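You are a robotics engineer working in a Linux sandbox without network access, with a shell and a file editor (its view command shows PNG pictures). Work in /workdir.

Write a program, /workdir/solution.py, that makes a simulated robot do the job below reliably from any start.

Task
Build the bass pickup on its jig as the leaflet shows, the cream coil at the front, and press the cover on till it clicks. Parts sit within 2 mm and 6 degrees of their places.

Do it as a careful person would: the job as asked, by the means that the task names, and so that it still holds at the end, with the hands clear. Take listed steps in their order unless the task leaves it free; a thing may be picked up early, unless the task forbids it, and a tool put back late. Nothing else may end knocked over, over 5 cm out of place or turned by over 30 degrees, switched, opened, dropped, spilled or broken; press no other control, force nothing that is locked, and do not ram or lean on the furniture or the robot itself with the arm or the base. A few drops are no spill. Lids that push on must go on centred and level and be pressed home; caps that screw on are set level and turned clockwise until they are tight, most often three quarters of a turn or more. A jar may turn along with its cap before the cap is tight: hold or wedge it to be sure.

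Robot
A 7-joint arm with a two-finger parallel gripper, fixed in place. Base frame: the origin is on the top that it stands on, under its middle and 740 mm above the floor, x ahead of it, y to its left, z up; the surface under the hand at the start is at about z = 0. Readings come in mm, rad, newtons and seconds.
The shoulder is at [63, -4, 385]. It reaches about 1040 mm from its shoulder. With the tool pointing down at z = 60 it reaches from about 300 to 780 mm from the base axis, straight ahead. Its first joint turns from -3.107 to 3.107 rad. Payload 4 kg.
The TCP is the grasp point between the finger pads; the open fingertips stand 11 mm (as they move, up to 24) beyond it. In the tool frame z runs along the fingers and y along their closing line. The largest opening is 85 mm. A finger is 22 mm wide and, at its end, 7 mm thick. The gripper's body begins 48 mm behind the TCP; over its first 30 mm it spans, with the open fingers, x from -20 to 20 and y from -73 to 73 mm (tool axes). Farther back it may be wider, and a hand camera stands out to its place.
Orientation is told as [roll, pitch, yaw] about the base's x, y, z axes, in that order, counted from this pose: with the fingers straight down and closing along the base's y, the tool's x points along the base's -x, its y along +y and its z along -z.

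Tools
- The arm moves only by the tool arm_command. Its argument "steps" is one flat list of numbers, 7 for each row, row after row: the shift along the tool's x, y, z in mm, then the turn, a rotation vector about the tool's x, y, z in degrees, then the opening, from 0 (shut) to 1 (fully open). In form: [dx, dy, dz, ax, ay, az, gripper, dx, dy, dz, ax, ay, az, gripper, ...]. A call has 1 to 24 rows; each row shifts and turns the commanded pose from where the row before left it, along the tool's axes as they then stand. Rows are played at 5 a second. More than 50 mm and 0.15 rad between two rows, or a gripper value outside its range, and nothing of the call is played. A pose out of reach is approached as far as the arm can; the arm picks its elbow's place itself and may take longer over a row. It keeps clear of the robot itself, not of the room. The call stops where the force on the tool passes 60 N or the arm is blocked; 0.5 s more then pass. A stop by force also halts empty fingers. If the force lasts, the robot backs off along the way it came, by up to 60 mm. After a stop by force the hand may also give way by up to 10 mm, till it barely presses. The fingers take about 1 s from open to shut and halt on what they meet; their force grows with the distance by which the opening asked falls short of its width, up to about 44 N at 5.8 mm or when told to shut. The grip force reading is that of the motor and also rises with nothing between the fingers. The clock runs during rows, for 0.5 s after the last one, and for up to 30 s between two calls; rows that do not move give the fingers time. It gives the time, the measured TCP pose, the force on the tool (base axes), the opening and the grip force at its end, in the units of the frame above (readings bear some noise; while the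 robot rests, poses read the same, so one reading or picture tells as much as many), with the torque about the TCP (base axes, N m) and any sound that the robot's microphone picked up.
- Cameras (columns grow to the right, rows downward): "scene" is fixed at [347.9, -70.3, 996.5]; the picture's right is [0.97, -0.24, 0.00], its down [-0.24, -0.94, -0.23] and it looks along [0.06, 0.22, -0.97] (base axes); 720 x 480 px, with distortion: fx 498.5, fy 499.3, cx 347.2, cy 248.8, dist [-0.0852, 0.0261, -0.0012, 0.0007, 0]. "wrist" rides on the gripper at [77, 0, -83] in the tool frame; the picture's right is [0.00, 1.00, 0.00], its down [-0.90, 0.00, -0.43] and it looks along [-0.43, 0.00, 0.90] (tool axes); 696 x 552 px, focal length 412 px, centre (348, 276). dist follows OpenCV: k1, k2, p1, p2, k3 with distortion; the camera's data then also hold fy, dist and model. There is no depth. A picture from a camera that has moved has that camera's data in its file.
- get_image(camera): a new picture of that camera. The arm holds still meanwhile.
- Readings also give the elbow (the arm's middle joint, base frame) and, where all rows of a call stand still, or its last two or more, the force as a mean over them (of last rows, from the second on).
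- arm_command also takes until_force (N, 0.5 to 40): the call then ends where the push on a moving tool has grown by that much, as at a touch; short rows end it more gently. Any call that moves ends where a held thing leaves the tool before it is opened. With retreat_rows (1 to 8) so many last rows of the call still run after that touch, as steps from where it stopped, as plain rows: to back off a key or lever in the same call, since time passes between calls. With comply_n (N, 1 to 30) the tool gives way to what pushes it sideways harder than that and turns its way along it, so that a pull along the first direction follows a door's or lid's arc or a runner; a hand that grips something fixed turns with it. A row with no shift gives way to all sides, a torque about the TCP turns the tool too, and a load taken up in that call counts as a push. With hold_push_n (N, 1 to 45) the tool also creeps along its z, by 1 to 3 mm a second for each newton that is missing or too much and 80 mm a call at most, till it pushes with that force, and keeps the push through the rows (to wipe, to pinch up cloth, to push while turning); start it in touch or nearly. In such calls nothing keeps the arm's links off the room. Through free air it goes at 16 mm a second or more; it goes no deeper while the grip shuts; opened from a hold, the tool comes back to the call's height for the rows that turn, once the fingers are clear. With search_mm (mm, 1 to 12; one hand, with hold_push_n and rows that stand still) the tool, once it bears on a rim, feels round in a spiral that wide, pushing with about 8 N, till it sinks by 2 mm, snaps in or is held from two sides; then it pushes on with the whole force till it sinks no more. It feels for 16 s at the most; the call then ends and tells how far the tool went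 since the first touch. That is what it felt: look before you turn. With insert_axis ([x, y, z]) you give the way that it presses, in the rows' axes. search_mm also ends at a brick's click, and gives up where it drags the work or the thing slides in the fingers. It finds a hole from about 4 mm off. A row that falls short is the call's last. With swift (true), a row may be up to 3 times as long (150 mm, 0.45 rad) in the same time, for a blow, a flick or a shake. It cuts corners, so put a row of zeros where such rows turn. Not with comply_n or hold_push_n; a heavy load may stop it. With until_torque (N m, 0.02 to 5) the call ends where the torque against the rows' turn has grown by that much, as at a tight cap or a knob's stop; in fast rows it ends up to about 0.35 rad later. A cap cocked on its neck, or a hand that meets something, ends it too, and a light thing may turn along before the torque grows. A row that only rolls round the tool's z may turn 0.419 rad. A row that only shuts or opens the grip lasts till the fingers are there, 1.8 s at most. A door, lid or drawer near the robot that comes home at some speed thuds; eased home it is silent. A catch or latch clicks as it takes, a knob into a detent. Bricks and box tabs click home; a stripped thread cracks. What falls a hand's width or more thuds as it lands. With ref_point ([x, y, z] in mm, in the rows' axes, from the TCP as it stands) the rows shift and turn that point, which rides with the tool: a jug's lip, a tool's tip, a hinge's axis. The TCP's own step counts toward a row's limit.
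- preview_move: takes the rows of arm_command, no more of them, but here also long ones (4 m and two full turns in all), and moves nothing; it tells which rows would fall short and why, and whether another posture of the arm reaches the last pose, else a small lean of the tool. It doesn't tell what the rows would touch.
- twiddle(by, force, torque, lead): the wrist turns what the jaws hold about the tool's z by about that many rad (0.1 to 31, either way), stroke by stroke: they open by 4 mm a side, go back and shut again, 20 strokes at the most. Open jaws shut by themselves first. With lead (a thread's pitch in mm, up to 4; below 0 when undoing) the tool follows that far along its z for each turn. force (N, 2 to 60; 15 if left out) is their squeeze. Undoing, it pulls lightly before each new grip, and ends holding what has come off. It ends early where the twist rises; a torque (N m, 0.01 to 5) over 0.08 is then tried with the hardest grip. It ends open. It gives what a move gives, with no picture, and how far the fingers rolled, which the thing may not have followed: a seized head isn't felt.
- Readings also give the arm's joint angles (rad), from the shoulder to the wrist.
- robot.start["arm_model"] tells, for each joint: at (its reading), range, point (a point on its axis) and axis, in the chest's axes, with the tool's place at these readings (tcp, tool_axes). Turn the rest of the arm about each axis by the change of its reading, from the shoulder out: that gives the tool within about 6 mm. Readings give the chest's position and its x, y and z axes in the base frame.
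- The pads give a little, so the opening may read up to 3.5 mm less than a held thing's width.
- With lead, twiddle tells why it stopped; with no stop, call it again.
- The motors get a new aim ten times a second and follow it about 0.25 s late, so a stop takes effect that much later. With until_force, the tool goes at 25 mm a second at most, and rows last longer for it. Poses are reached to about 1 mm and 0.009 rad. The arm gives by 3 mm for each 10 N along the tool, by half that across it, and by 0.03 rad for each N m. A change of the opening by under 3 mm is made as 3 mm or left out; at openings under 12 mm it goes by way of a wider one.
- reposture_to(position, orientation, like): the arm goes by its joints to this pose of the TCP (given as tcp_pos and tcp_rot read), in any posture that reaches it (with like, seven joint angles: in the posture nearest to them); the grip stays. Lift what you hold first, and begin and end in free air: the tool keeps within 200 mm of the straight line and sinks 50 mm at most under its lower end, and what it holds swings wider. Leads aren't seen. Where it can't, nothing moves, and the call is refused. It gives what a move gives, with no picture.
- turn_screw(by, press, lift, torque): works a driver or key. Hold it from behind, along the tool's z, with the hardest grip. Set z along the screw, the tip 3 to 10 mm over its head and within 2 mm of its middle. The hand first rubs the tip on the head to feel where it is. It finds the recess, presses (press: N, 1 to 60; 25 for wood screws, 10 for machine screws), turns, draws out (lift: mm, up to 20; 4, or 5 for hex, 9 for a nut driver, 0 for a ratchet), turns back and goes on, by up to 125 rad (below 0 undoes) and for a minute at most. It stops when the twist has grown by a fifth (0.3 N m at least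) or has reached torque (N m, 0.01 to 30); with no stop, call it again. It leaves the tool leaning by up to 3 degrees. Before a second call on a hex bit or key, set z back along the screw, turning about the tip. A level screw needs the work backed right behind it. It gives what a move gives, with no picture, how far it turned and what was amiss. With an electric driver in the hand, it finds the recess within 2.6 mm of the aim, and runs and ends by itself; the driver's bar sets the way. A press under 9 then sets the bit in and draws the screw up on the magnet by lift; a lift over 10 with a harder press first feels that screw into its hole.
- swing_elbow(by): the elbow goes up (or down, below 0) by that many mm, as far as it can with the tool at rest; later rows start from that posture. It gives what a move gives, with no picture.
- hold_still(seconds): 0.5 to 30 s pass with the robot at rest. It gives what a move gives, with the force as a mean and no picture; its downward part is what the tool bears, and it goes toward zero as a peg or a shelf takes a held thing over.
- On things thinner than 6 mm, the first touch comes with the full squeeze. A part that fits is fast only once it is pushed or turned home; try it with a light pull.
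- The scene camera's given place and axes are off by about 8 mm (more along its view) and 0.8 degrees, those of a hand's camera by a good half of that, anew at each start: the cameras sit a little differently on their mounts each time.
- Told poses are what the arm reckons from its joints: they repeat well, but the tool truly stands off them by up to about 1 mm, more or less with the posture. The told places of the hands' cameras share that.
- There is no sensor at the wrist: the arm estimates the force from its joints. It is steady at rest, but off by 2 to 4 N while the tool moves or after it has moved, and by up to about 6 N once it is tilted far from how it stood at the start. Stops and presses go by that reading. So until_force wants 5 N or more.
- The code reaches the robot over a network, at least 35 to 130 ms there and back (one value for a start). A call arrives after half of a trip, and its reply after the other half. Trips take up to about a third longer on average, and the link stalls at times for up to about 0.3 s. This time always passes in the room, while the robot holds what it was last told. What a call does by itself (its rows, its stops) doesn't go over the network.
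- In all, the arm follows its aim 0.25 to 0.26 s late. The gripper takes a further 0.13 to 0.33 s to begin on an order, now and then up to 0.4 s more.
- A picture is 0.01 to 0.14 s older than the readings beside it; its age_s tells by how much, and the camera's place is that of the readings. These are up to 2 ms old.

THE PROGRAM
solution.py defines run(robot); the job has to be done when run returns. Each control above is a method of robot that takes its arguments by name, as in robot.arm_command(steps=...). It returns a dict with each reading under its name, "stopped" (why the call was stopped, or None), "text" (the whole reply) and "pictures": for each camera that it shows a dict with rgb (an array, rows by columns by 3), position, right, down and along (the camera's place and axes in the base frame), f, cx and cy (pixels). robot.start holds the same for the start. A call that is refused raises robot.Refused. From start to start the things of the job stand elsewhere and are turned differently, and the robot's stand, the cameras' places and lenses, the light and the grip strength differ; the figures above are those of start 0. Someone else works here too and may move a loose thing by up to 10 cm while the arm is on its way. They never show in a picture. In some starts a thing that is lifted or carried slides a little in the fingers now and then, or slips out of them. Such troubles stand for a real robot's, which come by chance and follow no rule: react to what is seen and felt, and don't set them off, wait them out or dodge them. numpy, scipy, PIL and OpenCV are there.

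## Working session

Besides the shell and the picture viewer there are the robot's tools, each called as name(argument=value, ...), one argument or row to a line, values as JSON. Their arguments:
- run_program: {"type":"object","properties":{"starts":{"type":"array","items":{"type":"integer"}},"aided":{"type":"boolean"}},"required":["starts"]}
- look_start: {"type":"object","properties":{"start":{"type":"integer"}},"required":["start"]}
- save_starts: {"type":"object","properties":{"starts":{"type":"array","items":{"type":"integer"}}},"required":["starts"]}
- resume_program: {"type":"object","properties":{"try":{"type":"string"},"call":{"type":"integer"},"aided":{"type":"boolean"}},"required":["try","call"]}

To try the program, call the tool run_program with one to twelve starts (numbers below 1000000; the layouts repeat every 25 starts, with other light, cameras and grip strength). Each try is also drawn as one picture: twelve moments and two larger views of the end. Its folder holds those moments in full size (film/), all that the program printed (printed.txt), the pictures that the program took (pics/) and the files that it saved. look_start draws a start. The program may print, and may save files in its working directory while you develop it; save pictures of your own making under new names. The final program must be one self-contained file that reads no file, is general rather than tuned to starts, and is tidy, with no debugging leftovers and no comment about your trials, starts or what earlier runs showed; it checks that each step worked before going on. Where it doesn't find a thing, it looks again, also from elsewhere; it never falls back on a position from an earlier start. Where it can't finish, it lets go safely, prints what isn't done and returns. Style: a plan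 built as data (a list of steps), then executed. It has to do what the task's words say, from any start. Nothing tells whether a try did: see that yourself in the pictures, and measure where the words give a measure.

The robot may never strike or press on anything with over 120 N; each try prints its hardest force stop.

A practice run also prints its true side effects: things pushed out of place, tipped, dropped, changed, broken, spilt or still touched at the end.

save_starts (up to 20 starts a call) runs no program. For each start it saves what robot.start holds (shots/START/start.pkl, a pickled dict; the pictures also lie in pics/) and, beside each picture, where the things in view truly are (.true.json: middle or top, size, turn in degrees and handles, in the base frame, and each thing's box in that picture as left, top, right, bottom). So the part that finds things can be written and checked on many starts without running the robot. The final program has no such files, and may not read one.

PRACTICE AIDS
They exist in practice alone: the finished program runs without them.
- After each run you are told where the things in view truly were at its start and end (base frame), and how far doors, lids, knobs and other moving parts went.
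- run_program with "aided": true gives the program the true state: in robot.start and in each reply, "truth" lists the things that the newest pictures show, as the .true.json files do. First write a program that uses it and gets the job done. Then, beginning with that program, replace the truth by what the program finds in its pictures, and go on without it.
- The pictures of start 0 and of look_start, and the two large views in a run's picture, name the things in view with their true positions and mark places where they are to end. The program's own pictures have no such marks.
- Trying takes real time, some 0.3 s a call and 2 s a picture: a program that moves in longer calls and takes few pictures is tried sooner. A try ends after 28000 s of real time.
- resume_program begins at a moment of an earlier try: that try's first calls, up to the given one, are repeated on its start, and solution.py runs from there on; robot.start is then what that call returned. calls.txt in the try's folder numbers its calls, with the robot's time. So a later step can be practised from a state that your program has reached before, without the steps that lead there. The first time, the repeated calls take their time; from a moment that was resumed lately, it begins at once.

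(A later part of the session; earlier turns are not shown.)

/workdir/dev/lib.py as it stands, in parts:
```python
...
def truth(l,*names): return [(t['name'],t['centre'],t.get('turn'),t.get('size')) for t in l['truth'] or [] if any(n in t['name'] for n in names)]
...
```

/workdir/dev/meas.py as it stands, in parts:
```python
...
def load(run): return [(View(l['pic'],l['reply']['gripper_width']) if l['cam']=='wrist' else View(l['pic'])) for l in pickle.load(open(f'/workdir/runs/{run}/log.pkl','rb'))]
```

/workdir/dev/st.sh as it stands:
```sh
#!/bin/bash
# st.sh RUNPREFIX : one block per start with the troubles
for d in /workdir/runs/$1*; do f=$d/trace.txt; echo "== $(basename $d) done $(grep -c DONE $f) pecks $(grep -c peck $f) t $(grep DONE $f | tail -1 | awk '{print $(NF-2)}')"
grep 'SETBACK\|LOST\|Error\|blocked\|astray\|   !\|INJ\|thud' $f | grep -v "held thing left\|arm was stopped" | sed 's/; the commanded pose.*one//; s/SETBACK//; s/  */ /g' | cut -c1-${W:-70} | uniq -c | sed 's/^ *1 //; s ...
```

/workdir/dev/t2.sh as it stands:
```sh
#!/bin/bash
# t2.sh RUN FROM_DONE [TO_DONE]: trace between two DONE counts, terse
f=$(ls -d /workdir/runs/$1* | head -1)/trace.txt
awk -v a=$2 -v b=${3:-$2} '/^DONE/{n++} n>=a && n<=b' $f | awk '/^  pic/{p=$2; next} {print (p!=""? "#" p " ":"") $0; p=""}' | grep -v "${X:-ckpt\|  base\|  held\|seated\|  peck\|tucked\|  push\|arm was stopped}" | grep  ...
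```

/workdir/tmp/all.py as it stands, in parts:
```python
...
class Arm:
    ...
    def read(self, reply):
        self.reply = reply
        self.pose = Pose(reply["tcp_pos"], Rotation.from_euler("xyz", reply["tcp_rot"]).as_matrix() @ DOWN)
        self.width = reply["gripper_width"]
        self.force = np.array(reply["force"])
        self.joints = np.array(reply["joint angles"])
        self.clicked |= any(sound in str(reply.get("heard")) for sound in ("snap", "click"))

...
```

View /workdir/runs/029_start103/film.png

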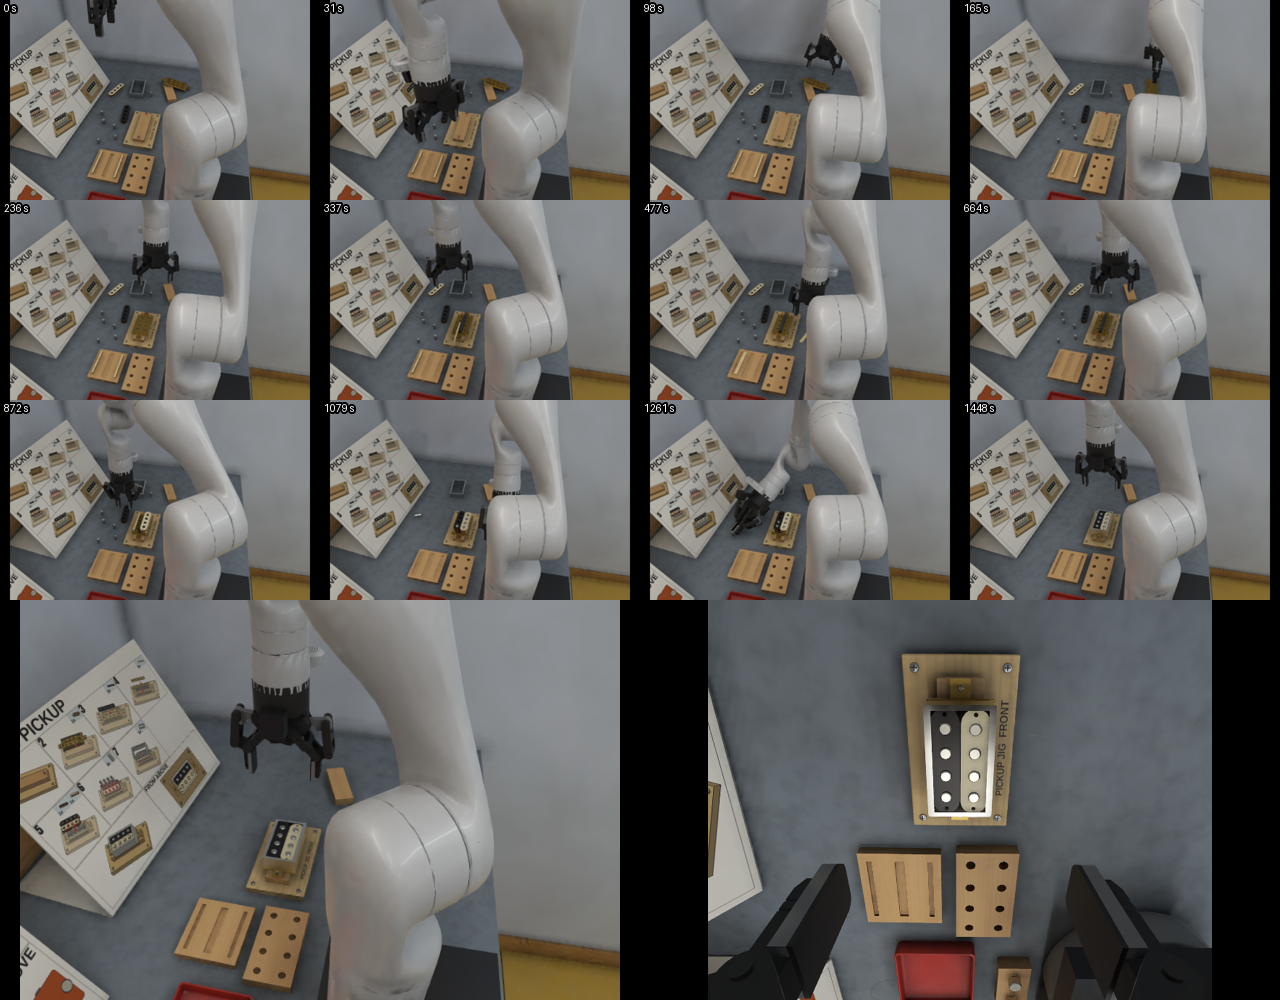

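run_program(
  starts=[126,127,129,131,134,135,138,141,142,144,147,149],
  aided=true,
)

```text
start 126: the program ran to its end; ended at 518 s after 258 calls; force stops 0; side effects: none; picture: runs/030_start126/film.png
truly, at the start (base frame, mm): pickup base plate middle [741.0, -537.0, 20.0], turned -64.0 degrees; ceramic bar middle [569.0, -55.0, 14.0], turned -59.0 degrees; maple spacer middle [540.0, -73.0, 14.0], turned -59.0 degrees; cream coil middle [825.0, -323.0, 6.0], turned -18.0 degrees; maple spacer middle [598.0, -38.0, 14.0], turned -59.0 degrees; black coil middle [745.0, -252.0, 6.0], turned -64.0 degrees; pole piece middle [626.0, -144.0, 12.0], turned -81.0 degrees; pole piece middle [416.0, -265.0, 12.0], turned 110.0 degrees; pole piece middle [460.0, -284.0, 12.0], turned 24.0 degrees; pole piece middle [647.0, -179.0, 12.0], turned -70.0 degrees; pole piece middle [657.0, -224.0, 12.0], turned 115.0 degrees; pole piece middle [538.0, 35.0, 12.0], turned 72.0 degrees; pole piece middle [492.0, -115.0, 12.0], turned -65.0 degrees; pole piece middle [363.0, -131.0, 12.0], turned -11.0 degrees; pickup cover middle [749.0, -380.0, 12.0], turned -57.0 degrees; thumb screw middle [323.0, -104.0, 20.0], turned -45.0 degrees
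truly, at the end (base frame, mm): pickup base plate middle [601.0, -276.0, 36.0], turned 135.0 degrees; ceramic bar middle [601.0, -275.0, 34.0], turned -45.0 degrees; cream coil middle [593.0, -284.0, 45.0], turned -45.0 degrees; black coil middle [609.0, -268.0, 45.0], turned -45.0 degrees; pole piece middle [599.0, -291.0, 41.0], turned -79.0 degrees; pole piece middle [589.0, -247.0, 41.0], turned 123.0 degrees; pole piece middle [613.0, -304.0, 41.0], turned 46.0 degrees; pole piece middle [586.0, -277.0, 41.0], turned -78.0 degrees; pole piece middle [573.0, -264.0, 41.0], turned 122.0 degrees; pole piece middle [630.0, -288.0, 41.0], turned 63.0 degrees; pole piece middle [603.0, -261.0, 41.0], turned -75.0 degrees; pole piece middle [616.0, -274.0, 41.0], turned -7.0 degrees; pickup cover middle [601.0, -276.0, 41.0], turned -45.0 degrees; pole block middle [455.0, -173.0, 8.0], turned -45.0 degrees; slotted block middle [569.0, -55.0, 6.0], turned -59.0 degrees; plate block middle [689.0, -473.0, 8.0], turned -31.0 degrees
The pickup is built.

start 127: the program ran to its end; ended at 593 s after 280 calls; force stops 0; side effects: none; picture: runs/030_start127/film.png
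truly, at the start (base frame, mm): pickup base plate middle [13.0, -687.0, 18.0], turned 31.0 degrees; ceramic bar middle [101.0, -507.0, 5.0], turned 42.0 degrees; maple spacer middle [254.0, -335.0, 14.0], turned -81.0 degrees; cream coil middle [360.0, -708.0, 6.0], turned -131.0 degrees; maple spacer middle [321.0, -324.0, 14.0], turned -81.0 degrees; black coil middle [364.0, -543.0, 6.0], turned -97.0 degrees; pole piece middle [-4.0, -292.0, 12.0], turned 144.0 degrees; pole piece middle [256.0, -633.0, 12.0], turned -131.0 degrees; pole piece middle [149.0, -639.0, 12.0], turned 67.0 degrees; pole piece middle [308.0, -533.0, 12.0], turned -103.0 degrees; pole piece middle [162.0, -291.0, 5.0], turned -180.0 degrees; pole piece middle [389.0, -476.0, 12.0], turned -49.0 degrees; pole piece middle [318.0, -569.0, 12.0], turned -164.0 degrees; pole piece middle [155.0, -562.0, 12.0], turned 159.0 degrees; pickup cover middle [222.0, -746.0, 12.0], turned -70.0 degrees; slotted block middle [287.0, -330.0, 6.0], turned -81.0 degrees
truly, at the end (base frame, mm): pickup base plate middle [230.0, -520.0, 36.0], turned 90.0 degrees; ceramic bar middle [230.0, -520.0, 34.0], turned 90.0 degrees; cream coil middle [218.0, -520.0, 45.0], turned -90.0 degrees; black coil middle [242.0, -520.0, 45.0], turned -90.0 degrees; pole piece middle [242.0, -530.0, 41.0], turned 177.0 degrees; pole piece middle [219.0, -549.0, 41.0], turned -111.0 degrees; pole piece middle [242.0, -492.0, 41.0], turned 81.0 degrees; pole piece middle [218.0, -492.0, 41.0], turned -100.0 degrees; pole piece middle [242.0, -549.0, 41.0], turned -112.0 degrees; pole piece middle [242.0, -511.0, 41.0], turned -54.0 degrees; pole piece middle [219.0, -530.0, 41.0], turned -165.0 degrees; pole piece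 middle [219.0, -511.0, 41.0], turned 169.0 degrees; pickup cover middle [230.0, -520.0, 41.0], turned -90.0 degrees; pole block middle [132.0, -376.0, 8.0], turned -97.0 degrees; slotted block middle [287.0, -330.0, 6.0], turned -81.0 degrees; plate block middle [77.0, -637.0, 8.0], turned -72.0 degrees
The pickup is built.

start 129: the program ran to its end; ended at 604 s after 295 calls; force stops 0; side effects: none; picture: runs/030_start129/film.png
truly, at the start (base frame, mm): pickup base plate middle [737.0, -238.0, 18.0], turned 142.0 degrees; ceramic bar middle [402.0, -340.0, 5.0], turned 7.0 degrees; maple spacer middle [545.0, -138.0, 14.0], turned -45.0 degrees; cream coil middle [857.0, -315.0, 6.0], turned -63.0 degrees; maple spacer middle [593.0, -90.0, 14.0], turned -45.0 degrees; black coil middle [767.0, -252.0, 6.0], turned -67.0 degrees; pole piece middle [441.0, -399.0, 12.0], turned 8.0 degrees; pole piece middle [513.0, -382.0, 12.0], turned 129.0 degrees; pole piece middle [591.0, -137.0, 21.0], turned 84.0 degrees; pole piece middle [655.0, -135.0, 12.0], turned -31.0 degrees; pole piece middle [658.0, -176.0, 12.0], turned 145.0 degrees; pole piece middle [515.0, -309.0, 12.0], turned -58.0 degrees; pole piece middle [526.0, -177.0, 12.0], turned -38.0 degrees; pole piece middle [579.0, -402.0, 12.0], turned -32.0 degrees; pickup cover middle [829.0, -420.0, 12.0], turned -40.0 degrees; pole block middle [491.0, -208.0, 8.0], turned -45.0 degrees
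truly, at the end (base frame, mm): pickup base plate middle [637.0, -311.0, 36.0], turned 135.0 degrees; ceramic bar middle [637.0, -312.0, 34.0], turned -45.0 degrees; maple spacer middle [622.0, -326.0, 34.0], turned -45.0 degrees; cream coil middle [629.0, -319.0, 45.0], turned -45.0 degrees; maple spacer middle [652.0, -297.0, 34.0], turned -45.0 degrees; black coil middle [645.0, -303.0, 45.0], turned -45.0 degrees; pole piece middle [665.0, -323.0, 41.0], turned 33.0 degrees; pole piece middle [649.0, -340.0, 41.0], turned 153.0 degrees; pole piece middle [651.0, -310.0, 41.0], turned 87.0 degrees; pole piece middle [638.0, -296.0, 41.0], turned -30.0 degrees; pole piece middle [635.0, -326.0, 41.0], turned 146.0 degrees; pole piece middle [622.0, -312.0, 41.0], turned -52.0 degrees; pole piece middle [625.0, -283.0, 41.0], turned -96.0 degrees; pole piece middle [608.0, -299.0, 41.0], turned -3.0 degrees; pickup cover middle [637.0, -311.0, 41.0], turned -45.0 degrees; pole block middle [491.0, -208.0, 8.0], turned -45.0 degrees
The pickup is built.

start 131: the program ran to its end; ended at 524 s after 259 calls; force stops 0; side effects: none; picture: runs/030_start131/film.png
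truly, at the start (base frame, mm): pickup base plate middle [548.0, -458.0, 26.0], turned 176.0 degrees; ceramic bar middle [477.0, -351.0, 5.0], turned 7.0 degrees; maple spacer middle [519.0, -120.0, 14.0], turned -42.0 degrees; cream coil middle [863.0, -378.0, 6.0], turned 114.0 degrees; maple spacer middle [564.0, -69.0, 14.0], turned -42.0 degrees; black coil middle [645.0, -198.0, 6.0], turned -37.0 degrees; pole piece middle [728.0, -204.0, 12.0], turned -154.0 degrees; pole piece middle [439.0, -314.0, 12.0], turned 138.0 degrees; pole piece middle [817.0, -289.0, 12.0], turned 105.0 degrees; pole piece middle [497.0, -277.0, 12.0], turned -173.0 degrees; pole piece middle [465.0, -120.0, 12.0], turned 163.0 degrees; pole piece middle [641.0, -140.0, 12.0], turned 35.0 degrees; pole piece middle [682.0, -357.0, 12.0], turned 111.0 degrees; pole piece middle [701.0, -256.0, 12.0], turned 31.0 degrees; pickup cover middle [746.0, -401.0, 12.0], turned -43.0 degrees; leaflet middle [434.0, 278.0, 133.0], turned -45.0 degrees
truly, at the end (base frame, mm): pickup base plate middle [601.0, -276.0, 36.0], turned -45.0 degrees; ceramic bar middle [601.0, -277.0, 34.0], turned -45.0 degrees; cream coil middle [592.0, -284.0, 45.0], turned 135.0 degrees; black coil middle [609.0, -268.0, 45.0], turned -45.0 degrees; pole piece middle [589.0, -248.0, 41.0], turned -147.0 degrees; pole piece middle [603.0, -261.0, 41.0], turned 153.0 degrees; pole piece middle [629.0, -288.0, 41.0], turned 102.0 degrees; pole piece middle [586.0, -278.0, 41.0], turned -165.0 degrees; pole piece middle [616.0, -275.0, 41.0], turned 134.0 degrees; pole piece middle [613.0, -305.0, 41.0], turned 30.0 degrees; pole piece middle [599.0, -291.0, 41.0], turned 136.0 degrees; pole piece middle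 [572.0, -264.0, 41.0], turned 47.0 degrees; pickup cover middle [601.0, -276.0, 41.0], turned -45.0 degrees; pole block middle [455.0, -173.0, 8.0], turned -45.0 degrees; slotted block middle [542.0, -95.0, 6.0], turned -42.0 degrees; plate block middle [584.0, -461.0, 8.0], turned -12.0 degrees
The pickup is built.

start 134: the program ran to its end; ended at 543 s after 272 calls; force stops 0; side effects: none; picture: runs/030_start134/film.png
truly, at the start (base frame, mm): pickup base plate middle [359.0, 99.0, 10.0], turned 180.0 degrees; ceramic bar middle [317.0, 51.0, 5.0], turned 7.0 degrees; maple spacer middle [134.0, 290.0, 14.0], turned 1.0 degrees; cream coil middle [450.0, 337.0, 6.0], turned -13.0 degrees; maple spacer middle [132.0, 358.0, 14.0], turned 1.0 degrees; black coil middle [364.0, 347.0, 6.0], turned -75.0 degrees; pole piece middle [284.0, 397.0, 12.0], turned 38.0 degrees; pole piece middle [152.0, 325.0, 21.0], turned 65.0 degrees; pole piece middle [302.0, 366.0, 12.0], turned -47.0 degrees; pole piece middle [438.0, 232.0, 12.0], turned 142.0 degrees; pole piece middle [466.0, 385.0, 12.0], turned -102.0 degrees; pole piece middle [138.0, 264.0, 12.0], turned -81.0 degrees; pole piece middle [460.0, 335.0, 12.0], turned -42.0 degrees; pole piece middle [215.0, 327.0, 12.0], turned -135.0 degrees; pickup cover middle [527.0, 241.0, 12.0], turned 0.0 degrees; leaflet middle [342.0, 530.0, 133.0], turned 2.0 degrees
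truly, at the end (base frame, mm): pickup base plate middle [320.0, 230.0, 36.0], turned 180.0 degrees; ceramic bar middle [321.0, 230.0, 34.0], turned 0.0 degrees; maple spacer middle [321.0, 210.0, 34.0], turned 0.0 degrees; cream coil middle [320.0, 219.0, 45.0], turned 0.0 degrees; maple spacer middle [321.0, 251.0, 34.0], turned 0.0 degrees; black coil middle [320.0, 242.0, 45.0], turned 180.0 degrees; pole piece middle [349.0, 219.0, 41.0], turned 11.0 degrees; pole piece middle [311.0, 242.0, 41.0], turned 13.0 degrees; pole piece middle [310.0, 219.0, 41.0], turned -71.0 degrees; pole piece middle [292.0, 219.0, 41.0], turned 145.0 degrees; pole piece middle [330.0, 242.0, 41.0], turned -121.0 degrees; pole piece middle [292.0, 242.0, 41.0], turned -108.0 degrees; pole piece middle [349.0, 242.0, 41.0], turned -48.0 degrees; pole piece middle [330.0, 219.0, 41.0], turned -165.0 degrees; pickup cover middle [320.0, 230.0, 41.0], turned 0.0 degrees; pole block middle [144.0, 200.0, 8.0], turned 0.0 degrees
The pickup is built.

start 135: the program ran to its end; ended at 496 s after 245 calls; force stops 0; side effects: none; picture: runs/030_start135/film.png
truly, at the start (base frame, mm): pickup base plate middle [537.0, -445.0, 10.0], turned 74.0 degrees; ceramic bar middle [553.0, -65.0, 14.0], turned -31.0 degrees; maple spacer middle [535.0, -94.0, 14.0], turned -31.0 degrees; cream coil middle [805.0, -240.0, 6.0], turned -28.0 degrees; maple spacer middle [570.0, -36.0, 14.0], turned -31.0 degrees; black coil middle [669.0, -165.0, 6.0], turned -29.0 degrees; pole piece middle [501.0, -325.0, 12.0], turned -175.0 degrees; pole piece middle [380.0, -256.0, 12.0], turned 174.0 degrees; pole piece middle [448.0, -365.0, 12.0], turned -143.0 degrees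; pole piece middle [728.0, -240.0, 12.0], turned 27.0 degrees; pole piece middle [503.0, -283.0, 12.0], turned 41.0 degrees; pole piece middle [681.0, -272.0, 12.0], turned -41.0 degrees; pole piece middle [480.0, 21.0, 12.0], turned -8.0 degrees; pole piece middle [480.0, -352.0, 12.0], turned 27.0 degrees; pickup cover middle [767.0, -377.0, 12.0], turned -38.0 degrees; leaflet middle [434.0, 278.0, 133.0], turned -45.0 degrees
truly, at the end (base frame, mm): pickup base plate middle [601.0, -276.0, 36.0], turned 135.0 degrees; ceramic bar middle [602.0, -276.0, 34.0], turned -45.0 degrees; cream coil middle [593.0, -284.0, 45.0], turned -45.0 degrees; black coil middle [609.0, -267.0, 45.0], turned -45.0 degrees; pole piece middle [600.0, -291.0, 41.0], turned -146.0 degrees; pole piece middle [616.0, -274.0, 41.0], turned -162.0 degrees; pole piece middle [603.0, -261.0, 41.0], turned -113.0 degrees; pole piece middle [613.0, -304.0, 41.0], turned 34.0 degrees; pole piece middle [586.0, -277.0, 41.0], turned 56.0 degrees; pole piece middle [573.0, -264.0, 41.0], turned -34.0 degrees; pole piece middle [630.0, -288.0, 41.0], turned -31.0 degrees; pole piece middle [589.0, -247.0, 41.0], turned 52.0 degrees; pickup cover middle [601.0, -276.0, 41.0], turned -45.0 degrees; plate block middle [629.0, -407.0, 8.0], turned -29.0 degrees; pole block middle [455.0, -173.0, 8.0], turned -45.0 degrees; slotted block middle [553.0, -65.0, 6.0], turned -31.0 degrees
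The pickup is built.

start 138: the program ran to its end; ended at 541 s after 269 calls; force stops 0; side effects: none; picture: runs/030_start138/film.png
truly, at the start (base frame, mm): pickup base plate middle [581.0, -469.0, 10.0], turned -89.0 degrees; ceramic bar middle [442.0, -294.0, 5.0], turned -29.0 degrees; maple spacer middle [508.0, -97.0, 14.0], turned -47.0 degrees; cream coil middle [756.0, -286.0, 6.0], turned -45.0 degrees; maple spacer middle [558.0, -50.0, 14.0], turned -47.0 degrees; black coil middle [599.0, -138.0, 6.0], turned -151.0 degrees; pole piece middle [377.0, -198.0, 12.0], turned 50.0 degrees; pole piece middle [454.0, -93.0, 12.0], turned 76.0 degrees; pole piece middle [377.0, -288.0, 12.0], turned 59.0 degrees; pole piece middle [459.0, -255.0, 12.0], turned -151.0 degrees; pole piece middle [687.0, -213.0, 12.0], turned -53.0 degrees; pole piece middle [658.0, -188.0, 12.0], turned -14.0 degrees; pole piece middle [528.0, -344.0, 12.0], turned 104.0 degrees; pole piece middle [710.0, -192.0, 12.0], turned 78.0 degrees; pickup cover middle [722.0, -387.0, 12.0], turned -59.0 degrees
truly, at the end (base frame, mm): pickup base plate middle [601.0, -276.0, 36.0], turned -45.0 degrees; ceramic bar middle [601.0, -276.0, 34.0], turned -45.0 degrees; cream coil middle [593.0, -284.0, 45.0], turned -45.0 degrees; black coil middle [609.0, -268.0, 45.0], turned 135.0 degrees; pole piece middle [630.0, -288.0, 41.0], turned 63.0 degrees; pole piece middle [616.0, -274.0, 41.0], turned 33.0 degrees; pole piece middle [603.0, -261.0, 41.0], turned 83.0 degrees; pole piece middle [589.0, -247.0, 41.0], turned 175.0 degrees; pole piece middle [600.0, -291.0, 41.0], turned -54.0 degrees; pole piece middle [586.0, -277.0, 41.0],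 turned -3.0 degrees; pole piece middle [573.0, -264.0, 41.0], turned 124.0 degrees; pole piece middle [613.0, -304.0, 41.0], turned 89.0 degrees; pickup cover middle [601.0, -276.0, 41.0], turned -45.0 degrees; pole block middle [455.0, -173.0, 8.0], turned -45.0 degrees; slotted block middle [533.0, -74.0, 6.0], turned -47.0 degrees; leaflet middle [779.0, -43.0, 133.0], turned -55.0 degrees
The pickup is built.

start 141: the program ran to its end; ended at 548 s after 258 calls; force stops 0; side effects: none; picture: runs/030_start141/film.png
truly, at the start (base frame, mm): pickup base plate middle [523.0, -327.0, 16.0], turned 159.0 degrees; ceramic bar middle [769.0, -247.0, 5.0], turned 151.0 degrees; maple spacer middle [491.0, -119.0, 14.0], turned -43.0 degrees; cream coil middle [841.0, -328.0, 6.0], turned -169.0 degrees; maple spacer middle [537.0, -69.0, 14.0], turned -43.0 degrees; black coil middle [657.0, -202.0, 6.0], turned 87.0 degrees; pole piece middle [494.0, 30.0, 12.0], turned -22.0 degrees; pole piece middle [718.0, -270.0, 12.0], turned -94.0 degrees; pole piece middle [515.0, 1.0, 12.0], turned 143.0 degrees; pole piece middle [567.0, -167.0, 12.0], turned -27.0 degrees; pole piece middle [446.0, -400.0, 12.0], turned 27.0 degrees; pole piece middle [413.0, -247.0, 12.0], turned -31.0 degrees; pole piece middle [623.0, -128.0, 12.0], turned -108.0 degrees; pole piece middle [616.0, -37.0, 12.0], turned 8.0 degrees; pickup cover middle [737.0, -376.0, 12.0], turned -62.0 degrees; pole block middle [455.0, -173.0, 8.0], turned -45.0 degrees
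truly, at the end (base frame, mm): pickup base plate middle [602.0, -276.0, 36.0], turned -45.0 degrees; ceramic bar middle [602.0, -276.0, 34.0], turned 135.0 degrees; cream coil middle [593.0, -284.0, 45.0], turned 135.0 degrees; black coil middle [609.0, -267.0, 45.0], turned 136.0 degrees; pole piece middle [630.0, -287.0, 41.0], turned -35.0 degrees; pole piece middle [587.0, -277.0, 41.0], turned -97.0 degrees; pole piece middle [616.0, -274.0, 41.0], turned 127.0 degrees; pole piece middle [573.0, -264.0, 41.0], turned -11.0 degrees; pole piece middle [589.0, -247.0, 41.0], turned 59.0 degrees; pole piece middle [613.0, -304.0, 41.0], turned -13.0 degrees; pole piece middle [600.0, -291.0, 41.0], turned -120.0 degrees; pole piece middle [603.0, -261.0, 41.0], turned 0.0 degrees; pickup cover middle [602.0, -276.0, 41.0], turned -45.0 degrees; pole block middle [455.0, -173.0, 8.0], turned -45.0 degrees; slotted block middle [514.0, -94.0, 6.0], turned -43.0 degrees; plate block middle [689.0, -435.0, 8.0], turned -45.0 degrees
The pickup is built.

start 142: the program ran to its end; ended at 502 s after 248 calls; force stops 0; side effects: none; picture: runs/030_start142/film.png
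truly, at the start (base frame, mm): pickup base plate middle [620.0, -435.0, 10.0], turned -34.0 degrees; ceramic bar middle [626.0, -129.0, 5.0], turned -150.0 degrees; maple spacer middle [519.0, -115.0, 14.0], turned -45.0 degrees; cream coil middle [769.0, -292.0, 6.0], turned 147.0 degrees; maple spacer middle [567.0, -66.0, 14.0], turned -45.0 degrees; black coil middle [677.0, -171.0, 6.0], turned -171.0 degrees; pole piece middle [507.0, -348.0, 12.0], turned -50.0 degrees; pole piece middle [360.0, -301.0, 12.0], turned 44.0 degrees; pole piece middle [443.0, -264.0, 12.0], turned 165.0 degrees; pole piece middle [533.0, 13.0, 12.0], turned -79.0 degrees; pole piece middle [469.0, -283.0, 12.0], turned -150.0 degrees; pole piece middle [352.0, -253.0, 12.0], turned 160.0 degrees; pole piece middle [554.0, -101.0, 21.0], turned 140.0 degrees; pole piece middle [467.0, -338.0, 12.0], turned -52.0 degrees; pickup cover middle [769.0, -396.0, 12.0], turned -46.0 degrees; scrap tray middle [392.0, -22.0, 11.0], turned -45.0 degrees
truly, at the end (base frame, mm): pickup base plate middle [602.0, -276.0, 36.0], turned 135.0 degrees; ceramic bar middle [602.0, -276.0, 34.0], turned 135.0 degrees; cream coil middle [593.0, -284.0, 45.0], turned 135.0 degrees; black coil middle [610.0, -268.0, 45.0], turned 135.0 degrees; pole piece middle [573.0, -264.0, 41.0], turned -34.0 degrees; pole piece middle [603.0, -261.0, 41.0], turned 59.0 degrees; pole piece middle [613.0, -304.0, 41.0], turned 171.0 degrees; pole piece middle [630.0, -288.0, 41.0], turned -91.0 degrees; pole piece middle [586.0, -277.0, 41.0], turned -146.0 degrees; pole piece middle [616.0, -274.0, 41.0], turned 178.0 degrees; pole piece middle [590.0, -248.0, 41.0], turned 124.0 degrees; pole piece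 middle [600.0, -291.0, 41.0], turned -23.0 degrees; pickup cover middle [602.0, -276.0, 41.0], turned -45.0 degrees; pole block middle [455.0, -173.0, 8.0], turned -45.0 degrees; slotted block middle [543.0, -91.0, 6.0], turned -45.0 degrees; plate block middle [711.0, -449.0, 8.0], turned -54.0 degrees
The pickup is built.

start 144: the program ran to its end; ended at 588 s after 287 calls; force stops 0; side effects: none; picture: runs/030_start144/film.png
truly, at the start (base frame, mm): pickup base plate middle [855.0, -357.0, 20.0], turned 111.0 degrees; ceramic bar middle [426.0, -311.0, 5.0], turned -179.0 degrees; maple spacer middle [511.0, -118.0, 14.0], turned -44.0 degrees; cream coil middle [839.0, -310.0, 6.0], turned -65.0 degrees; maple spacer middle [559.0, -70.0, 14.0], turned -44.0 degrees; black coil middle [734.0, -253.0, 6.0], turned -55.0 degrees; pole piece middle [730.0, -174.0, 12.0], turned -44.0 degrees; pole piece middle [483.0, -344.0, 12.0], turned 166.0 degrees; pole piece middle [704.0, -139.0, 12.0], turned 103.0 degrees; pole piece middle [690.0, -190.0, 12.0], turned 64.0 degrees; pole piece middle [358.0, -263.0, 12.0], turned 40.0 degrees; pole piece middle [626.0, -151.0, 12.0], turned -28.0 degrees; pole piece middle [520.0, -365.0, 12.0], turned 163.0 degrees; pole piece middle [650.0, -187.0, 12.0], turned -102.0 degrees; pickup cover middle [745.0, -394.0, 12.0], turned -53.0 degrees; thumb screw middle [323.0, -104.0, 20.0], turned -45.0 degrees
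truly, at the end (base frame, mm): pickup base plate middle [601.0, -276.0, 36.0], turned -45.0 degrees; ceramic bar middle [601.0, -277.0, 34.0], turned 135.0 degrees; cream coil middle [593.0, -285.0, 45.0], turned -45.0 degrees; black coil middle [609.0, -268.0, 45.0], turned -45.0 degrees; pole piece middle [603.0, -261.0, 41.0], turned -56.0 degrees; pole piece middle [589.0, -248.0, 41.0], turned -159.0 degrees; pole piece middle [616.0, -275.0, 41.0], turned 100.0 degrees; pole piece middle [599.0, -291.0, 41.0], turned 58.0 degrees; pole piece middle [629.0, -288.0, 41.0], turned 61.0 degrees; pole piece middle [613.0, -305.0, 41.0], turned -25.0 degrees; pole piece middle [586.0, -278.0, 41.0], turned -170.0 degrees; pole piece middle [573.0, -264.0, 41.0], turned -93.0 degrees; pickup cover middle [601.0, -276.0, 41.0], turned -45.0 degrees; pole block middle [455.0, -173.0, 8.0], turned -45.0 degrees; slotted block middle [535.0, -94.0, 6.0], turned -44.0 degrees; plate block middle [689.0, -435.0, 8.0], turned -45.0 degrees
The pickup is built.

start 147: the program ran to its end; ended at 529 s after 258 calls; force stops 0; side effects: none; picture: runs/030_start147/film.png
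truly, at the start (base frame, mm): pickup base plate middle [535.0, -421.0, 10.0], turned -121.0 degrees; ceramic bar middle [542.0, -120.0, 14.0], turned -45.0 degrees; maple spacer middle [518.0, -144.0, 14.0], turned -45.0 degrees; cream coil middle [849.0, -313.0, 6.0], turned -38.0 degrees; maple spacer middle [567.0, -97.0, 14.0], turned -45.0 degrees; black coil middle [684.0, -221.0, 6.0], turned -42.0 degrees; pole piece middle [495.0, -312.0, 12.0], turned 61.0 degrees; pole piece middle [665.0, -105.0, 12.0], turned 30.0 degrees; pole piece middle [600.0, -50.0, 12.0], turned -19.0 degrees; pole piece middle [654.0, -157.0, 12.0], turned 76.0 degrees; pole piece middle [713.0, -151.0, 12.0], turned 176.0 degrees; pole piece middle [731.0, -320.0, 12.0], turned -132.0 degrees; pole piece middle [604.0, -197.0, 12.0], turned -118.0 degrees; pole piece middle [734.0, -271.0, 12.0], turned -146.0 degrees; pickup cover middle [792.0, -368.0, 12.0], turned 165.0 degrees; thumb screw middle [323.0, -104.0, 20.0], turned -45.0 degrees
truly, at the end (base frame, mm): pickup base plate middle [602.0, -276.0, 36.0], turned -45.0 degrees; ceramic bar middle [602.0, -276.0, 34.0], turned -45.0 degrees; cream coil middle [593.0, -284.0, 45.0], turned -45.0 degrees; black coil middle [610.0, -267.0, 45.0], turned -45.0 degrees; pole piece middle [586.0, -278.0, 41.0], turned 89.0 degrees; pole piece middle [617.0, -274.0, 41.0], turned 12.0 degrees; pole piece middle [630.0, -288.0, 41.0], turned -32.0 degrees; pole piece middle [600.0, -291.0, 41.0], turned 55.0 degrees; pole piece middle [603.0, -261.0, 41.0], turned 171.0 degrees; pole piece middle [590.0, -247.0, 41.0], turned -113.0 degrees; pole piece middle [573.0, -264.0, 41.0], turned -125.0 degrees; pole piece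 middle [613.0, -304.0, 41.0], turned -138.0 degrees; pickup cover middle [602.0, -276.0, 41.0], turned 135.0 degrees; slotted block middle [543.0, -120.0, 6.0], turned -45.0 degrees; pole block middle [455.0, -173.0, 8.0], turned -45.0 degrees; plate block middle [689.0, -435.0, 8.0], turned -45.0 degrees
The pickup is built.

start 149: the program ran to its end; ended at 557 s after 272 calls; force stops 0; side effects: none; picture: runs/030_start149/film.png
truly, at the start (base frame, mm): pickup base plate middle [641.0, -496.0, 10.0], turned 156.0 degrees; ceramic bar middle [706.0, -192.0, 5.0], turned -127.0 degrees; maple spacer middle [519.0, -115.0, 14.0], turned -45.0 degrees; cream coil middle [811.0, -336.0, 6.0], turned -39.0 degrees; maple spacer middle [567.0, -66.0, 14.0], turned -45.0 degrees; black coil middle [635.0, -181.0, 6.0], turned -163.0 degrees; pole piece middle [639.0, -84.0, 12.0], turned -127.0 degrees; pole piece middle [697.0, -263.0, 12.0], turned -87.0 degrees; pole piece middle [290.0, -205.0, 12.0], turned -172.0 degrees; pole piece middle [571.0, -172.0, 12.0], turned 72.0 degrees; pole piece middle [603.0, -152.0, 12.0], turned -80.0 degrees; pole piece middle [524.0, 13.0, 12.0], turned 131.0 degrees; pole piece middle [756.0, -206.0, 12.0], turned -39.0 degrees; pole piece middle [580.0, -384.0, 12.0], turned 50.0 degrees; pickup cover middle [755.0, -368.0, 12.0], turned -51.0 degrees; pole block middle [455.0, -173.0, 8.0], turned -45.0 degrees
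truly, at the end (base frame, mm): pickup base plate middle [602.0, -276.0, 36.0], turned 135.0 degrees; ceramic bar middle [602.0, -276.0, 34.0], turned 135.0 degrees; cream coil middle [594.0, -284.0, 45.0], turned -45.0 degrees; black coil middle [609.0, -267.0, 45.0], turned 135.0 degrees; pole piece middle [603.0, -261.0, 41.0], turned -145.0 degrees; pole piece middle [573.0, -264.0, 41.0], turned -78.0 degrees; pole piece middle [630.0, -287.0, 41.0], turned -146.0 degrees; pole piece middle [587.0, -277.0, 41.0], turned 110.0 degrees; pole piece middle [614.0, -304.0, 41.0], turned -71.0 degrees; pole piece middle [616.0, -274.0, 41.0], turned 106.0 degrees; pole piece middle [590.0, -247.0, 41.0], turned -34.0 degrees; pole piece middle [600.0, -291.0, 41.0], turned 78.0 degrees; pickup cover middle [602.0, -276.0, 41.0], turned -45.0 degrees; pole block middle [455.0, -173.0, 8.0], turned -45.0 degrees; slotted block middle [543.0, -91.0, 6.0], turned -45.0 degrees; plate block middle [689.0, -435.0, 8.0], turned -45.0 degrees
The pickup is built.
```

```bash
cd /workdir && cp solution.py tmp/sol_030.py && N=14 dev/st.sh 030; cat dev/vis0.py dev/vis1.py
```

```text
== 030_start126 done 15 pecks 12 t 516.5

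== 030_start127 done 15 pecks 12 t 591.7

== 030_start129 done 15 pecks 13 t 602.1

== 030_start131 done 15 pecks 12 t 523.1

== 030_start134 done 15 pecks 12 t 542.1
blocked by pole piece;
== 030_start135 done 15 pecks 12 t 495.1

== 030_start138 done 15 pecks 12 t 539.5

== 030_start141 done 15 pecks 12 t 546.6

== 030_start142 done 15 pecks 12 t 501.0

== 030_start144 done 15 pecks 12 t 587.3
the fingers missed the base plate;the base plate is not where it was;
== 030_start147 done 15 pecks 12 t 527.4

== 030_start149 done 15 pecks 12 t 555.5
LOST base plate [ 508.32 -426.31 38.84] [ 508.2 -426.6 71.6];


# ---------------------------------------------------------------- outlines

def stroke(a, b, facing=UP, pitch=2.5, least=1):
    """Edge samples along a straight line; each row is point, tangent and the side it is seen from."""
    a, b = np.array(a, float), np.array(b, float)
    n = max(least, int(np.linalg.norm(b - a) / pitch) - 1)
    s = (np.arange(n)[:, None] + 1) / (n + 1)
    return np.hstack([a + (b - a) * s, np.tile(np.r_[unit(b - a), facing], (n, 1))])


def ring(x, y, z, radius, start=0.0, sweep=2 * math.pi, side=0, pitch=2.0):
    """Edge samples along a level arc, seen from above (side 0), from outside (side 1) or from in between."""
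    n = max(10, int(abs(sweep) * radius / pitch))
    t = start + sweep * (np.arange(n) + 0.5) / n
    out = np.stack([np.cos(t), np.sin(t), 0 * t], 1)
    return np.hstack([[x, y, z] + radius * out, np.cross(UP, out), unit(side * out + (1 - side) * UP)])


def rectangle(hx, hy, z, side=0, x=0.0, y=0.0, pitch=2.5, least=1):
    corners = [(x + hx, y - hy, z), (x + hx, y + hy, z), (x - hx, y + hy, z), (x - hx, y - hy, z)]
    outward = [(1, 0, 0), (0, 1, 0), (-1, 0, 0), (0, -1, 0)]
    return np.vstack([stroke(corners[k], corners[(k + 1) % 4], np.multiply(outward[k], side) if side else UP, pitch, least)
                      for k in range(4)])


def oval(half, radius, z, side=0):
    return np.vstack([edge for s in (1, -1) for edge in (
        ring(s * half, 0, z, radius, -s * math.pi / 2, math.pi, side),
        stroke((-half, s * radius, z), (half, s * radius, z), (0, s * side, 0) if side else UP))])


def moved(edges, pose):
    return np.hstack([pose(edges[:, :3]), edges[:, 3:6] @ pose.rot.T, edges[:, 6:] @ pose.rot.T])


def rod(x, y, radius, foot, top):
    return np.array([x, y, foot]), np.array([x, y, top]), radius


class Shape:
    """Edges to look for, solid boxes (low and high corner), rods (two ends and a radius), and the outline from above."""

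    def __init__(self, edges, boxes=(), rods=(), outline=None):
        self.edges = np.vstack(edges)
        self.boxes = np.array(boxes, float).reshape(-1, 2, 3)
        self.rods = rods
        self.reach = np.abs(self.boxes).max(initial=0.0)
        self.outline = self.edges[self.edges[:, 8] > 0.5] if outline is None else outline

    def seen_from(self, eye):
        """Points and tangents of the edges that face an eye given in the shape's own frame."""
        rows = [self.edges]
        for start, end, radius in self.rods:
            aside = np.cross(unit(end - start), eye - start)
            toward = unit(np.cross(aside, end - start))
            share = min(1.0, radius / np.linalg.norm(aside))
            for side in SIDES:
                out = radius * (share * toward + side * math.sqrt(1 - share ** 2) * unit(aside))
                rows.append(stroke(start + out, end + out, toward, 1.5))
        rows = np.vstack(rows)
        faces = np.sum(unit(eye - rows[:, :3]) * rows[:, 6:], 1) > 0.15
        return rows[faces, :3], rows[faces, 3:6]


def hidden_by(boxes, points, eye):
    """Which points lie behind one of the boxes, all given in one frame."""
    ray = eye - points
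    ray = np.where(np.abs(ray) < 1e-6, 1e-6, ray)
    t = (boxes[:, :, None, :] - points) / ray
    near, far = t.min(1).max(2), t.max(1).min(2)
    return ((near < far) & (far > 0.004) & (near < 1)).any(0)


def sample(image, uv):
    return cv2.remap(image, np.asarray(uv, np.float32), None, cv2.INTER_LINEAR)


def camera_of(picture):
    return Pose(picture["position"], Rotation.from_matrix(
        np.array([picture["right"], picture["down"], picture["along"]]).T).as_matrix())


class View:
    """A picture with its camera; one from the wrist is placed by the tool's pose and the camera's mount on it."""

    def __init__(self, picture, tool=None, mount=None, width=None):
        self.tool = tool
        self.camera = camera_of(picture) if tool is None else tool @ mount
        self.focal = np.array([picture["f"], picture.get("fy", picture["f"])])
        self.centre = np.array([picture["cx"], picture["cy"]]) - 0.5
        self.dist = picture.get("dist")
        self.rgb = picture["rgb"]
        self.image = cv2.GaussianBlur(self.rgb.astype(np.float32), (0, 0), 0.8)
        self.noise = max(0.25, float(np.median(np.linalg.norm(self.image[::3, 2:] - self.image[::3, :-2], axis=2))) / 2)
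        self.clear = np.zeros(self.rgb.shape[:2], np.uint8)
        self.clear[4:-4, 4:-4] = 1
        if tool is not None:
            stand = np.minimum(STAND_BOXES, (np.inf, np.inf, 230.0))
            own = np.zeros_like(self.clear)
            for corners in self.project(np.vstack([tool(corners_of(finger_boxes(width))), corners_of(stand)])):
                cv2.fillConvexPoly(own, cv2.convexHull(np.round(corners).astype(np.int32)), 1)
            self.clear[cv2.dilate(own, np.ones((7, 7), np.uint8)) > 0] = 0

    def unmasked(self):
        view = copy.copy(self)
        view.clear = np.pad(np.ones_like(self.clear[4:-4, 4:-4]), 4)
        return view

    def project(self, points):
        local = (points - self.camera.pos) @ self.camera.rot
        xy = local[..., :2] / np.maximum(local[..., 2:], 5.0)
        if self.dist is not None:
            k1, k2, p1, p2, k3 = self.dist
            x, y = np.clip(xy[..., 0], -1.3, 1.3), np.clip(xy[..., 1], -1.3, 1.3)
            r2 = x * x + y * y
            gain = 1 + r2 * (k1 + r2 * (k2 + r2 * k3))
            xy = np.stack([x * gain + 2 * p1 * x * y + p2 * (r2 + 2 * x * x),
                           y * gain + p1 * (r2 + 2 * y * y) + 2 * p2 * x * y], -1)
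        return xy * self.focal + self.centre

    def rays(self, uv):
        xy = (np.asarray(uv, float) - self.centre) / self.focal
        return unit(np.concatenate([xy, np.ones_like(xy[..., :1])], -1) @ self.camera.rot.T)

    def on_plane(self, uv, z):
        ray = self.rays(uv)
        return self.camera.pos + ray * (z - self.camera.pos[2]) / np.minimum(ray[..., 2:], -1e-3)

    def shows(self, points):
        u, v = np.round(self.project(points)).astype(int).T
        rows, columns = self.clear.shape
        return self.clear[np.clip(v, 0, rows - 1), np.clip(u, 0, columns - 1)] > 0

    def edges_near(self, points, tangents, reach):
        """For each point: the image normal, how far along it the best edge lies, and that edge's clarity (0 to 1)."""
        uv = self.project(points)
        along = unit(self.project(points + 0.2 * tangents) - uv)
        normal = along[:, ::-1] * (1, -1)
        offsets = np.arange(-math.ceil(reach) - 1.5, math.ceil(reach) + 1.6, 0.5)
        profile = sum(sample(self.image, (uv + s * along)[:, None] + offsets[:, None] * normal[:, None])
                      for s in (-1.8, 0.0, 1.8)) / 3
        slope = np.linalg.norm(profile[:, 3:] - profile[:, :-3], axis=2) / 1.5 / self.noise
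        offsets = (offsets[3:] + offsets[:-3]) / 2
        before, here, after = slope[:, :-2], slope[:, 1:-1], slope[:, 2:]
        clarity = np.where((here >= before) & (here > after), here ** 2 / (here ** 2 + 9), 0)
        best = np.argmax(clarity * here ** 0.3 * np.exp(-0.5 * (offsets[1:-1] / reach) ** 2), 1)
        k = np.arange(len(uv))
        bend = np.minimum(before[k, best] - 2 * here[k, best] + after[k, best], -1e-6)
        shift = offsets[1:-1][best] + np.clip(0.25 * (before[k, best] - after[k, best]) / bend, -0.3, 0.3)
        return normal, shift, clarity[k, best]


# ---------------------------------------------------------------- searching pictures

LEVEL = 3.0


class Chart:
    """A level grid of cells about a frame, on which a set of pictures is laid out."""

    def __init__(self, views, frame, half_x, half_y, cell):
        self.frame, self.cell = frame, cell
        x, y = np.meshgrid(np.arange(-half_x, half_x, cell), np.arange(-half_y, half_y, cell))
        self.ground = frame(np.dstack([x, y, 0 * x]))
        self.size = x.shape
        self.padded = [cv2.getOptimalDFTSize(n + int(90 / cell)) for n in self.size]
        self.views = views
        self.spectra = {}

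    def blend(self, z, layer_of):
        """The mean, over the pictures as they would lie at height z, of a layer made from each; steep views count most."""
        total, weights = 0.0, np.full(self.size, 1e-3, np.float32)
        points = (self.ground + (0, 0, z)).astype(np.float32)
        for view in self.views:
            uv = view.project(points).astype(np.float32)
            seen = cv2.erode(cv2.remap(view.clear, uv, None, cv2.INTER_NEAREST), None) > 0
            if seen.any():
                weight = seen * np.clip(unit(view.camera.pos - points)[..., 2] - 0.35, 0, 1) ** 2
                total = total + weight * layer_of(view, sample(view.image, uv), seen)
                weights += weight
        return total / weights

    @staticmethod
    def edge_layer(view, image, seen):
        """Edges as complex numbers of twice their direction, near 1 in size where they are clear."""
        gx, gy = cv2.Sobel(image, -1, 1, 0), cv2.Sobel(image, -1, 0, 1)
        xx, yy, xy = (np.einsum("ijk,ijk->ij", a, b) for a, b in ((gx, gx), (gy, gy), (gx, gy)))
        return (yy - xx - 2j * xy) / (xx + yy + 12 * np.median((xx + yy)[seen]) + 1)

    def spectrum(self, level):
        if level not in self.spectra:
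            field = np.zeros(self.size) + self.blend(level * LEVEL, self.edge_layer)
            self.spectra[level] = fft.fft2(field.astype(np.complex64), self.padded)
        return self.spectra[level]

    def search(self, shape, heights=(0.0,), yaws=45, keep=1, apart=10.0):
        """Scores and level poses, with the foot at one of the heights, at which the shape's top edges are best seen."""
        edges = shape.outline
        levels = np.round(edges[:, 2] / LEVEL).astype(int)
        best, best_yaw, best_z = np.zeros((3,) + self.size)
        for yaw in np.arange(yaws) * math.pi / yaws:
            place = (edges[:, 0] + 1j * edges[:, 1]) * np.exp(1j * yaw) / self.cell
            cells = np.round([place.imag, place.real]).astype(int)
            doubled = ((edges[:, 3] + 1j * edges[:, 4]) * np.exp(1j * yaw)) ** 2 / len(edges)
            patterns = {}
            for level in set(levels):
                pattern = np.zeros(self.padded, np.complex64)
                np.add.at(pattern, tuple(cells[:, levels == level]), doubled[levels == level])
                patterns[level] = fft.fft2(pattern).conj()
            for z in heights:
                product = sum(self.spectrum(level + round(z / LEVEL)) * pattern for level, pattern in patterns.items())
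                score = fft.ifft2(product).real[:self.size[0], :self.size[1]]
                better = score > best
                best[better], best_yaw[better], best_z[better] = score[better], yaw, z
        peaks = np.argwhere((best == ndimage.maximum_filter(best, int(2 * apart / self.cell) | 1)) & (best > 0.05))
        return [(best[cell], flat(*self.ground[cell][:2], best_z[cell], self.frame.yaw + best_yaw[cell]))
                for cell in sorted(map(tuple, peaks), key=lambda cell: -best[cell])[:keep]]
```

```bash
cd /workdir && S=".*" W=150 dev/t2.sh 030_start144 0 0 | tail -18; S=".*" W=150 dev/t2.sh 030_start149 0 0 | tail -16; cat > tmp/q.py <<'E'
exec(open('/workdir/dev/lib.py').read())
for r in ('030_start144','030_start149'):
    L=pickle.load(open(f'/workdir/runs/{r}/log.pkl','rb'))
    for k in range(17,30): print(k,L[k]['reply']['time'],[(n[:12],c) for n,c,t,_ in truth(L[k],'base plate','cream')])
E
python tmp/q.py
```

```text
felt -0.3047605900550281 -0.29945366871959644
 again (601.0 -275.1 -0.2 | 0.1 0 -44.9) 0.8724066913369863
leaflet (41.7 202.8 -0.2 | -0.1 0 -1.7)
#19 again base plate [((0.8), '(853.8 -354.8 10.0 | 0.8 -9.1 110.9)', )]
take base plate tool (846.9 -316.9 50.4 | -7.1 25.2 157.5) 2.6 15 F
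 shut (0.1 0.2 0.7 | 0.2 0 -0.1) 0 35.1
 miss (0.1 0.2 0.7 | 0.2 0 -0.1) 0.0
!! the fingers missed the base plate
#20 again base plate [((0.1), '(854.3 -355.5 9.9 | 0.9 -9.1 110.6)', F)]
!! the base plate is not where it was
#25 again base plate [((0.7), '(888.6 -402.5 4.8 | 0.1 -4.7 111.6)', )]
take base plate tool (855.6 -368.0 41.9 | -3.6 36.2 149.4) 2.6 15 F
 shut (-0.4 0 -0.1 | 0 -0.1 -0.2) 2.5 38.4
aside (488.0 -444.9 -0.2 | 0 0 163.8)
 down [0.4 0.3 0.14] [1.1 0.3 2.2]
#27 again base plate [((0.8), '(487.4 -445.5 -0.3 | 0 0 163.6)', )]
take base plate tool (484.1 -456.7 19.9 | 0 0 73.6) 81.4 85 T
 shut (0 0.2 1.0 | -0.1 0.2 -0.1) 81.5 42.8
 again (600.8 -275.6 -0.2 | 0.1 0 -44.9) 0.8703342451211303
leaflet (29.1 204.6 -0.2 | -0.1 0 -4.2)
#19 again base plate [((0.7), '(640.7 -496.1 0 | -0.2 0 155.9)', )]
take base plate tool (609.4 -469.4 31.7 | -0.1 -0.1 115.9) 2.6 15 F
 shut (0.2 -0.1 0.2 | 0.1 0.1 0) 2.4 33.8
aside (516.0 -417.1 -0.2 | 0 0 137.5)
 down [ 0.1 0 0.07] [-0.4 1.8 -0.6]
#21 again base plate [((0.8), '(516.1 -417.7 -0.1 | 0 0 137.5)', )]
take base plate tool (508.3 -426.3 20.1 | 0 0 47.5) 81.4 85 T
 shut (0.1 0 0 | 0 0.2 0) 81.6 30.5
 ! 61 134.8 stopped in row 8: the held thing left the tool [] {}
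 short stopped in row 8: the held thing left the tool [0 0.1 -6.38] [-0.6 1.1 0.2 1.1 -0.2 0.9 -1.37]
LOST base plate [ 508.3 -426.3 38.84] [ 508.2 -426.6 71.6]
#26 again base plate [((0.8), '(508.6 -426.5 0 | 0.1 0 135.3)', )]
take base plate tool (516.9 -418.2 20.3 | 0 -0.1 -134.7) 81.4 85 T
 shut (0.4 0.6 0.3 | 0 0 -0.1) 81.6 30.4
17 50.0 [('pickup base ', [855.0, -357.0, 20.0]), ('cream coil', [839.0, -310.0, 6.0])]
18 52.3 [('pickup base ', [855.0, -357.0, 20.0]), ('cream coil', [839.0, -310.0, 6.0])]
19 95.8 [('pickup base ', [855.0, -357.0, 20.0]), ('cream coil', [839.0, -310.0, 6.0])]
20 111.2 [('pickup base ', [889.0, -404.0, 15.0]), ('cream coil', [839.0, -310.0, 6.0])]
21 114.3 [('pickup base ', [889.0, -404.0, 15.0]), ('cream coil', [839.0, -310.0, 6.0])]
22 116.2 [('pickup base ', [889.0, -404.0, 15.0]), ('cream coil', [839.0, -310.0, 6.0])]
23 118.0 [('pickup base ', [889.0, -404.0, 15.0]), ('cream coil', [839.0, -310.0, 6.0])]
24 119.9 [('pickup base ', [889.0, -404.0, 15.0]), ('cream coil', [839.0, -310.0, 6.0])]
25 126.8 [('pickup base ', [889.0, -404.0, 15.0]), ('cream coil', [839.0, -310.0, 6.0])]
26 137.1 [('pickup base ', [873.0, -396.0, 67.0]), ('cream coil', [839.0, -310.0, 6.0])]
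27 160.7 [('pickup base ', [487.0, -446.0, 10.0]), ('cream coil', [839.0, -310.0, 6.0])]
28 174.2 [('pickup base ', [601.0, -276.0, 53.0]), ('cream coil', [839.0, -310.0, 6.0])]
29 182.9 [('pickup base ', [601.0, -276.0, 36.0]), ('cream coil', [839.0, -310.0, 6.0])]
17 48.2 [('pickup base ', [641.0, -496.0, 10.0]), ('cream coil', [811.0, -336.0, 6.0])]
18 50.4 [('pickup base ', [641.0, -496.0, 10.0]), ('cream coil', [811.0, -336.0, 6.0])]
19 95.7 [('pickup base ', [641.0, -496.0, 10.0]), ('cream coil', [811.0, -336.0, 6.0])]
20 105.4 [('pickup base ', [640.0, -497.0, 67.0]), ('cream coil', [811.0, -336.0, 6.0])]
21 121.7 [('pickup base ', [516.0, -418.0, 10.0]), ('cream coil', [811.0, -336.0, 6.0])]
22 142.4 [('pickup base ', [509.0, -427.0, 10.0]), ('cream coil', [811.0, -336.0, 6.0])]
23 144.3 [('pickup base ', [509.0, -427.0, 10.0]), ('cream coil', [811.0, -336.0, 6.0])]
24 146.3 [('pickup base ', [509.0, -427.0, 10.0]), ('cream coil', [811.0, -336.0, 6.0])]
25 148.2 [('pickup base ', [509.0, -427.0, 10.0]), ('cream coil', [811.0, -336.0, 6.0])]
26 158.4 [('pickup base ', [509.0, -427.0, 10.0]), ('cream coil', [811.0, -336.0, 6.0])]
27 169.3 [('pickup base ', [600.0, -275.0, 52.0]), ('cream coil', [811.0, -336.0, 6.0])]
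28 177.7 [('pickup base ', [601.0, -276.0, 36.0]), ('cream coil', [811.0, -336.0, 6.0])]
29 180.2 [('pickup base ', [601.0, -276.0, 36.0]), ('cream coil', [811.0, -336.0, 6.0])]
```

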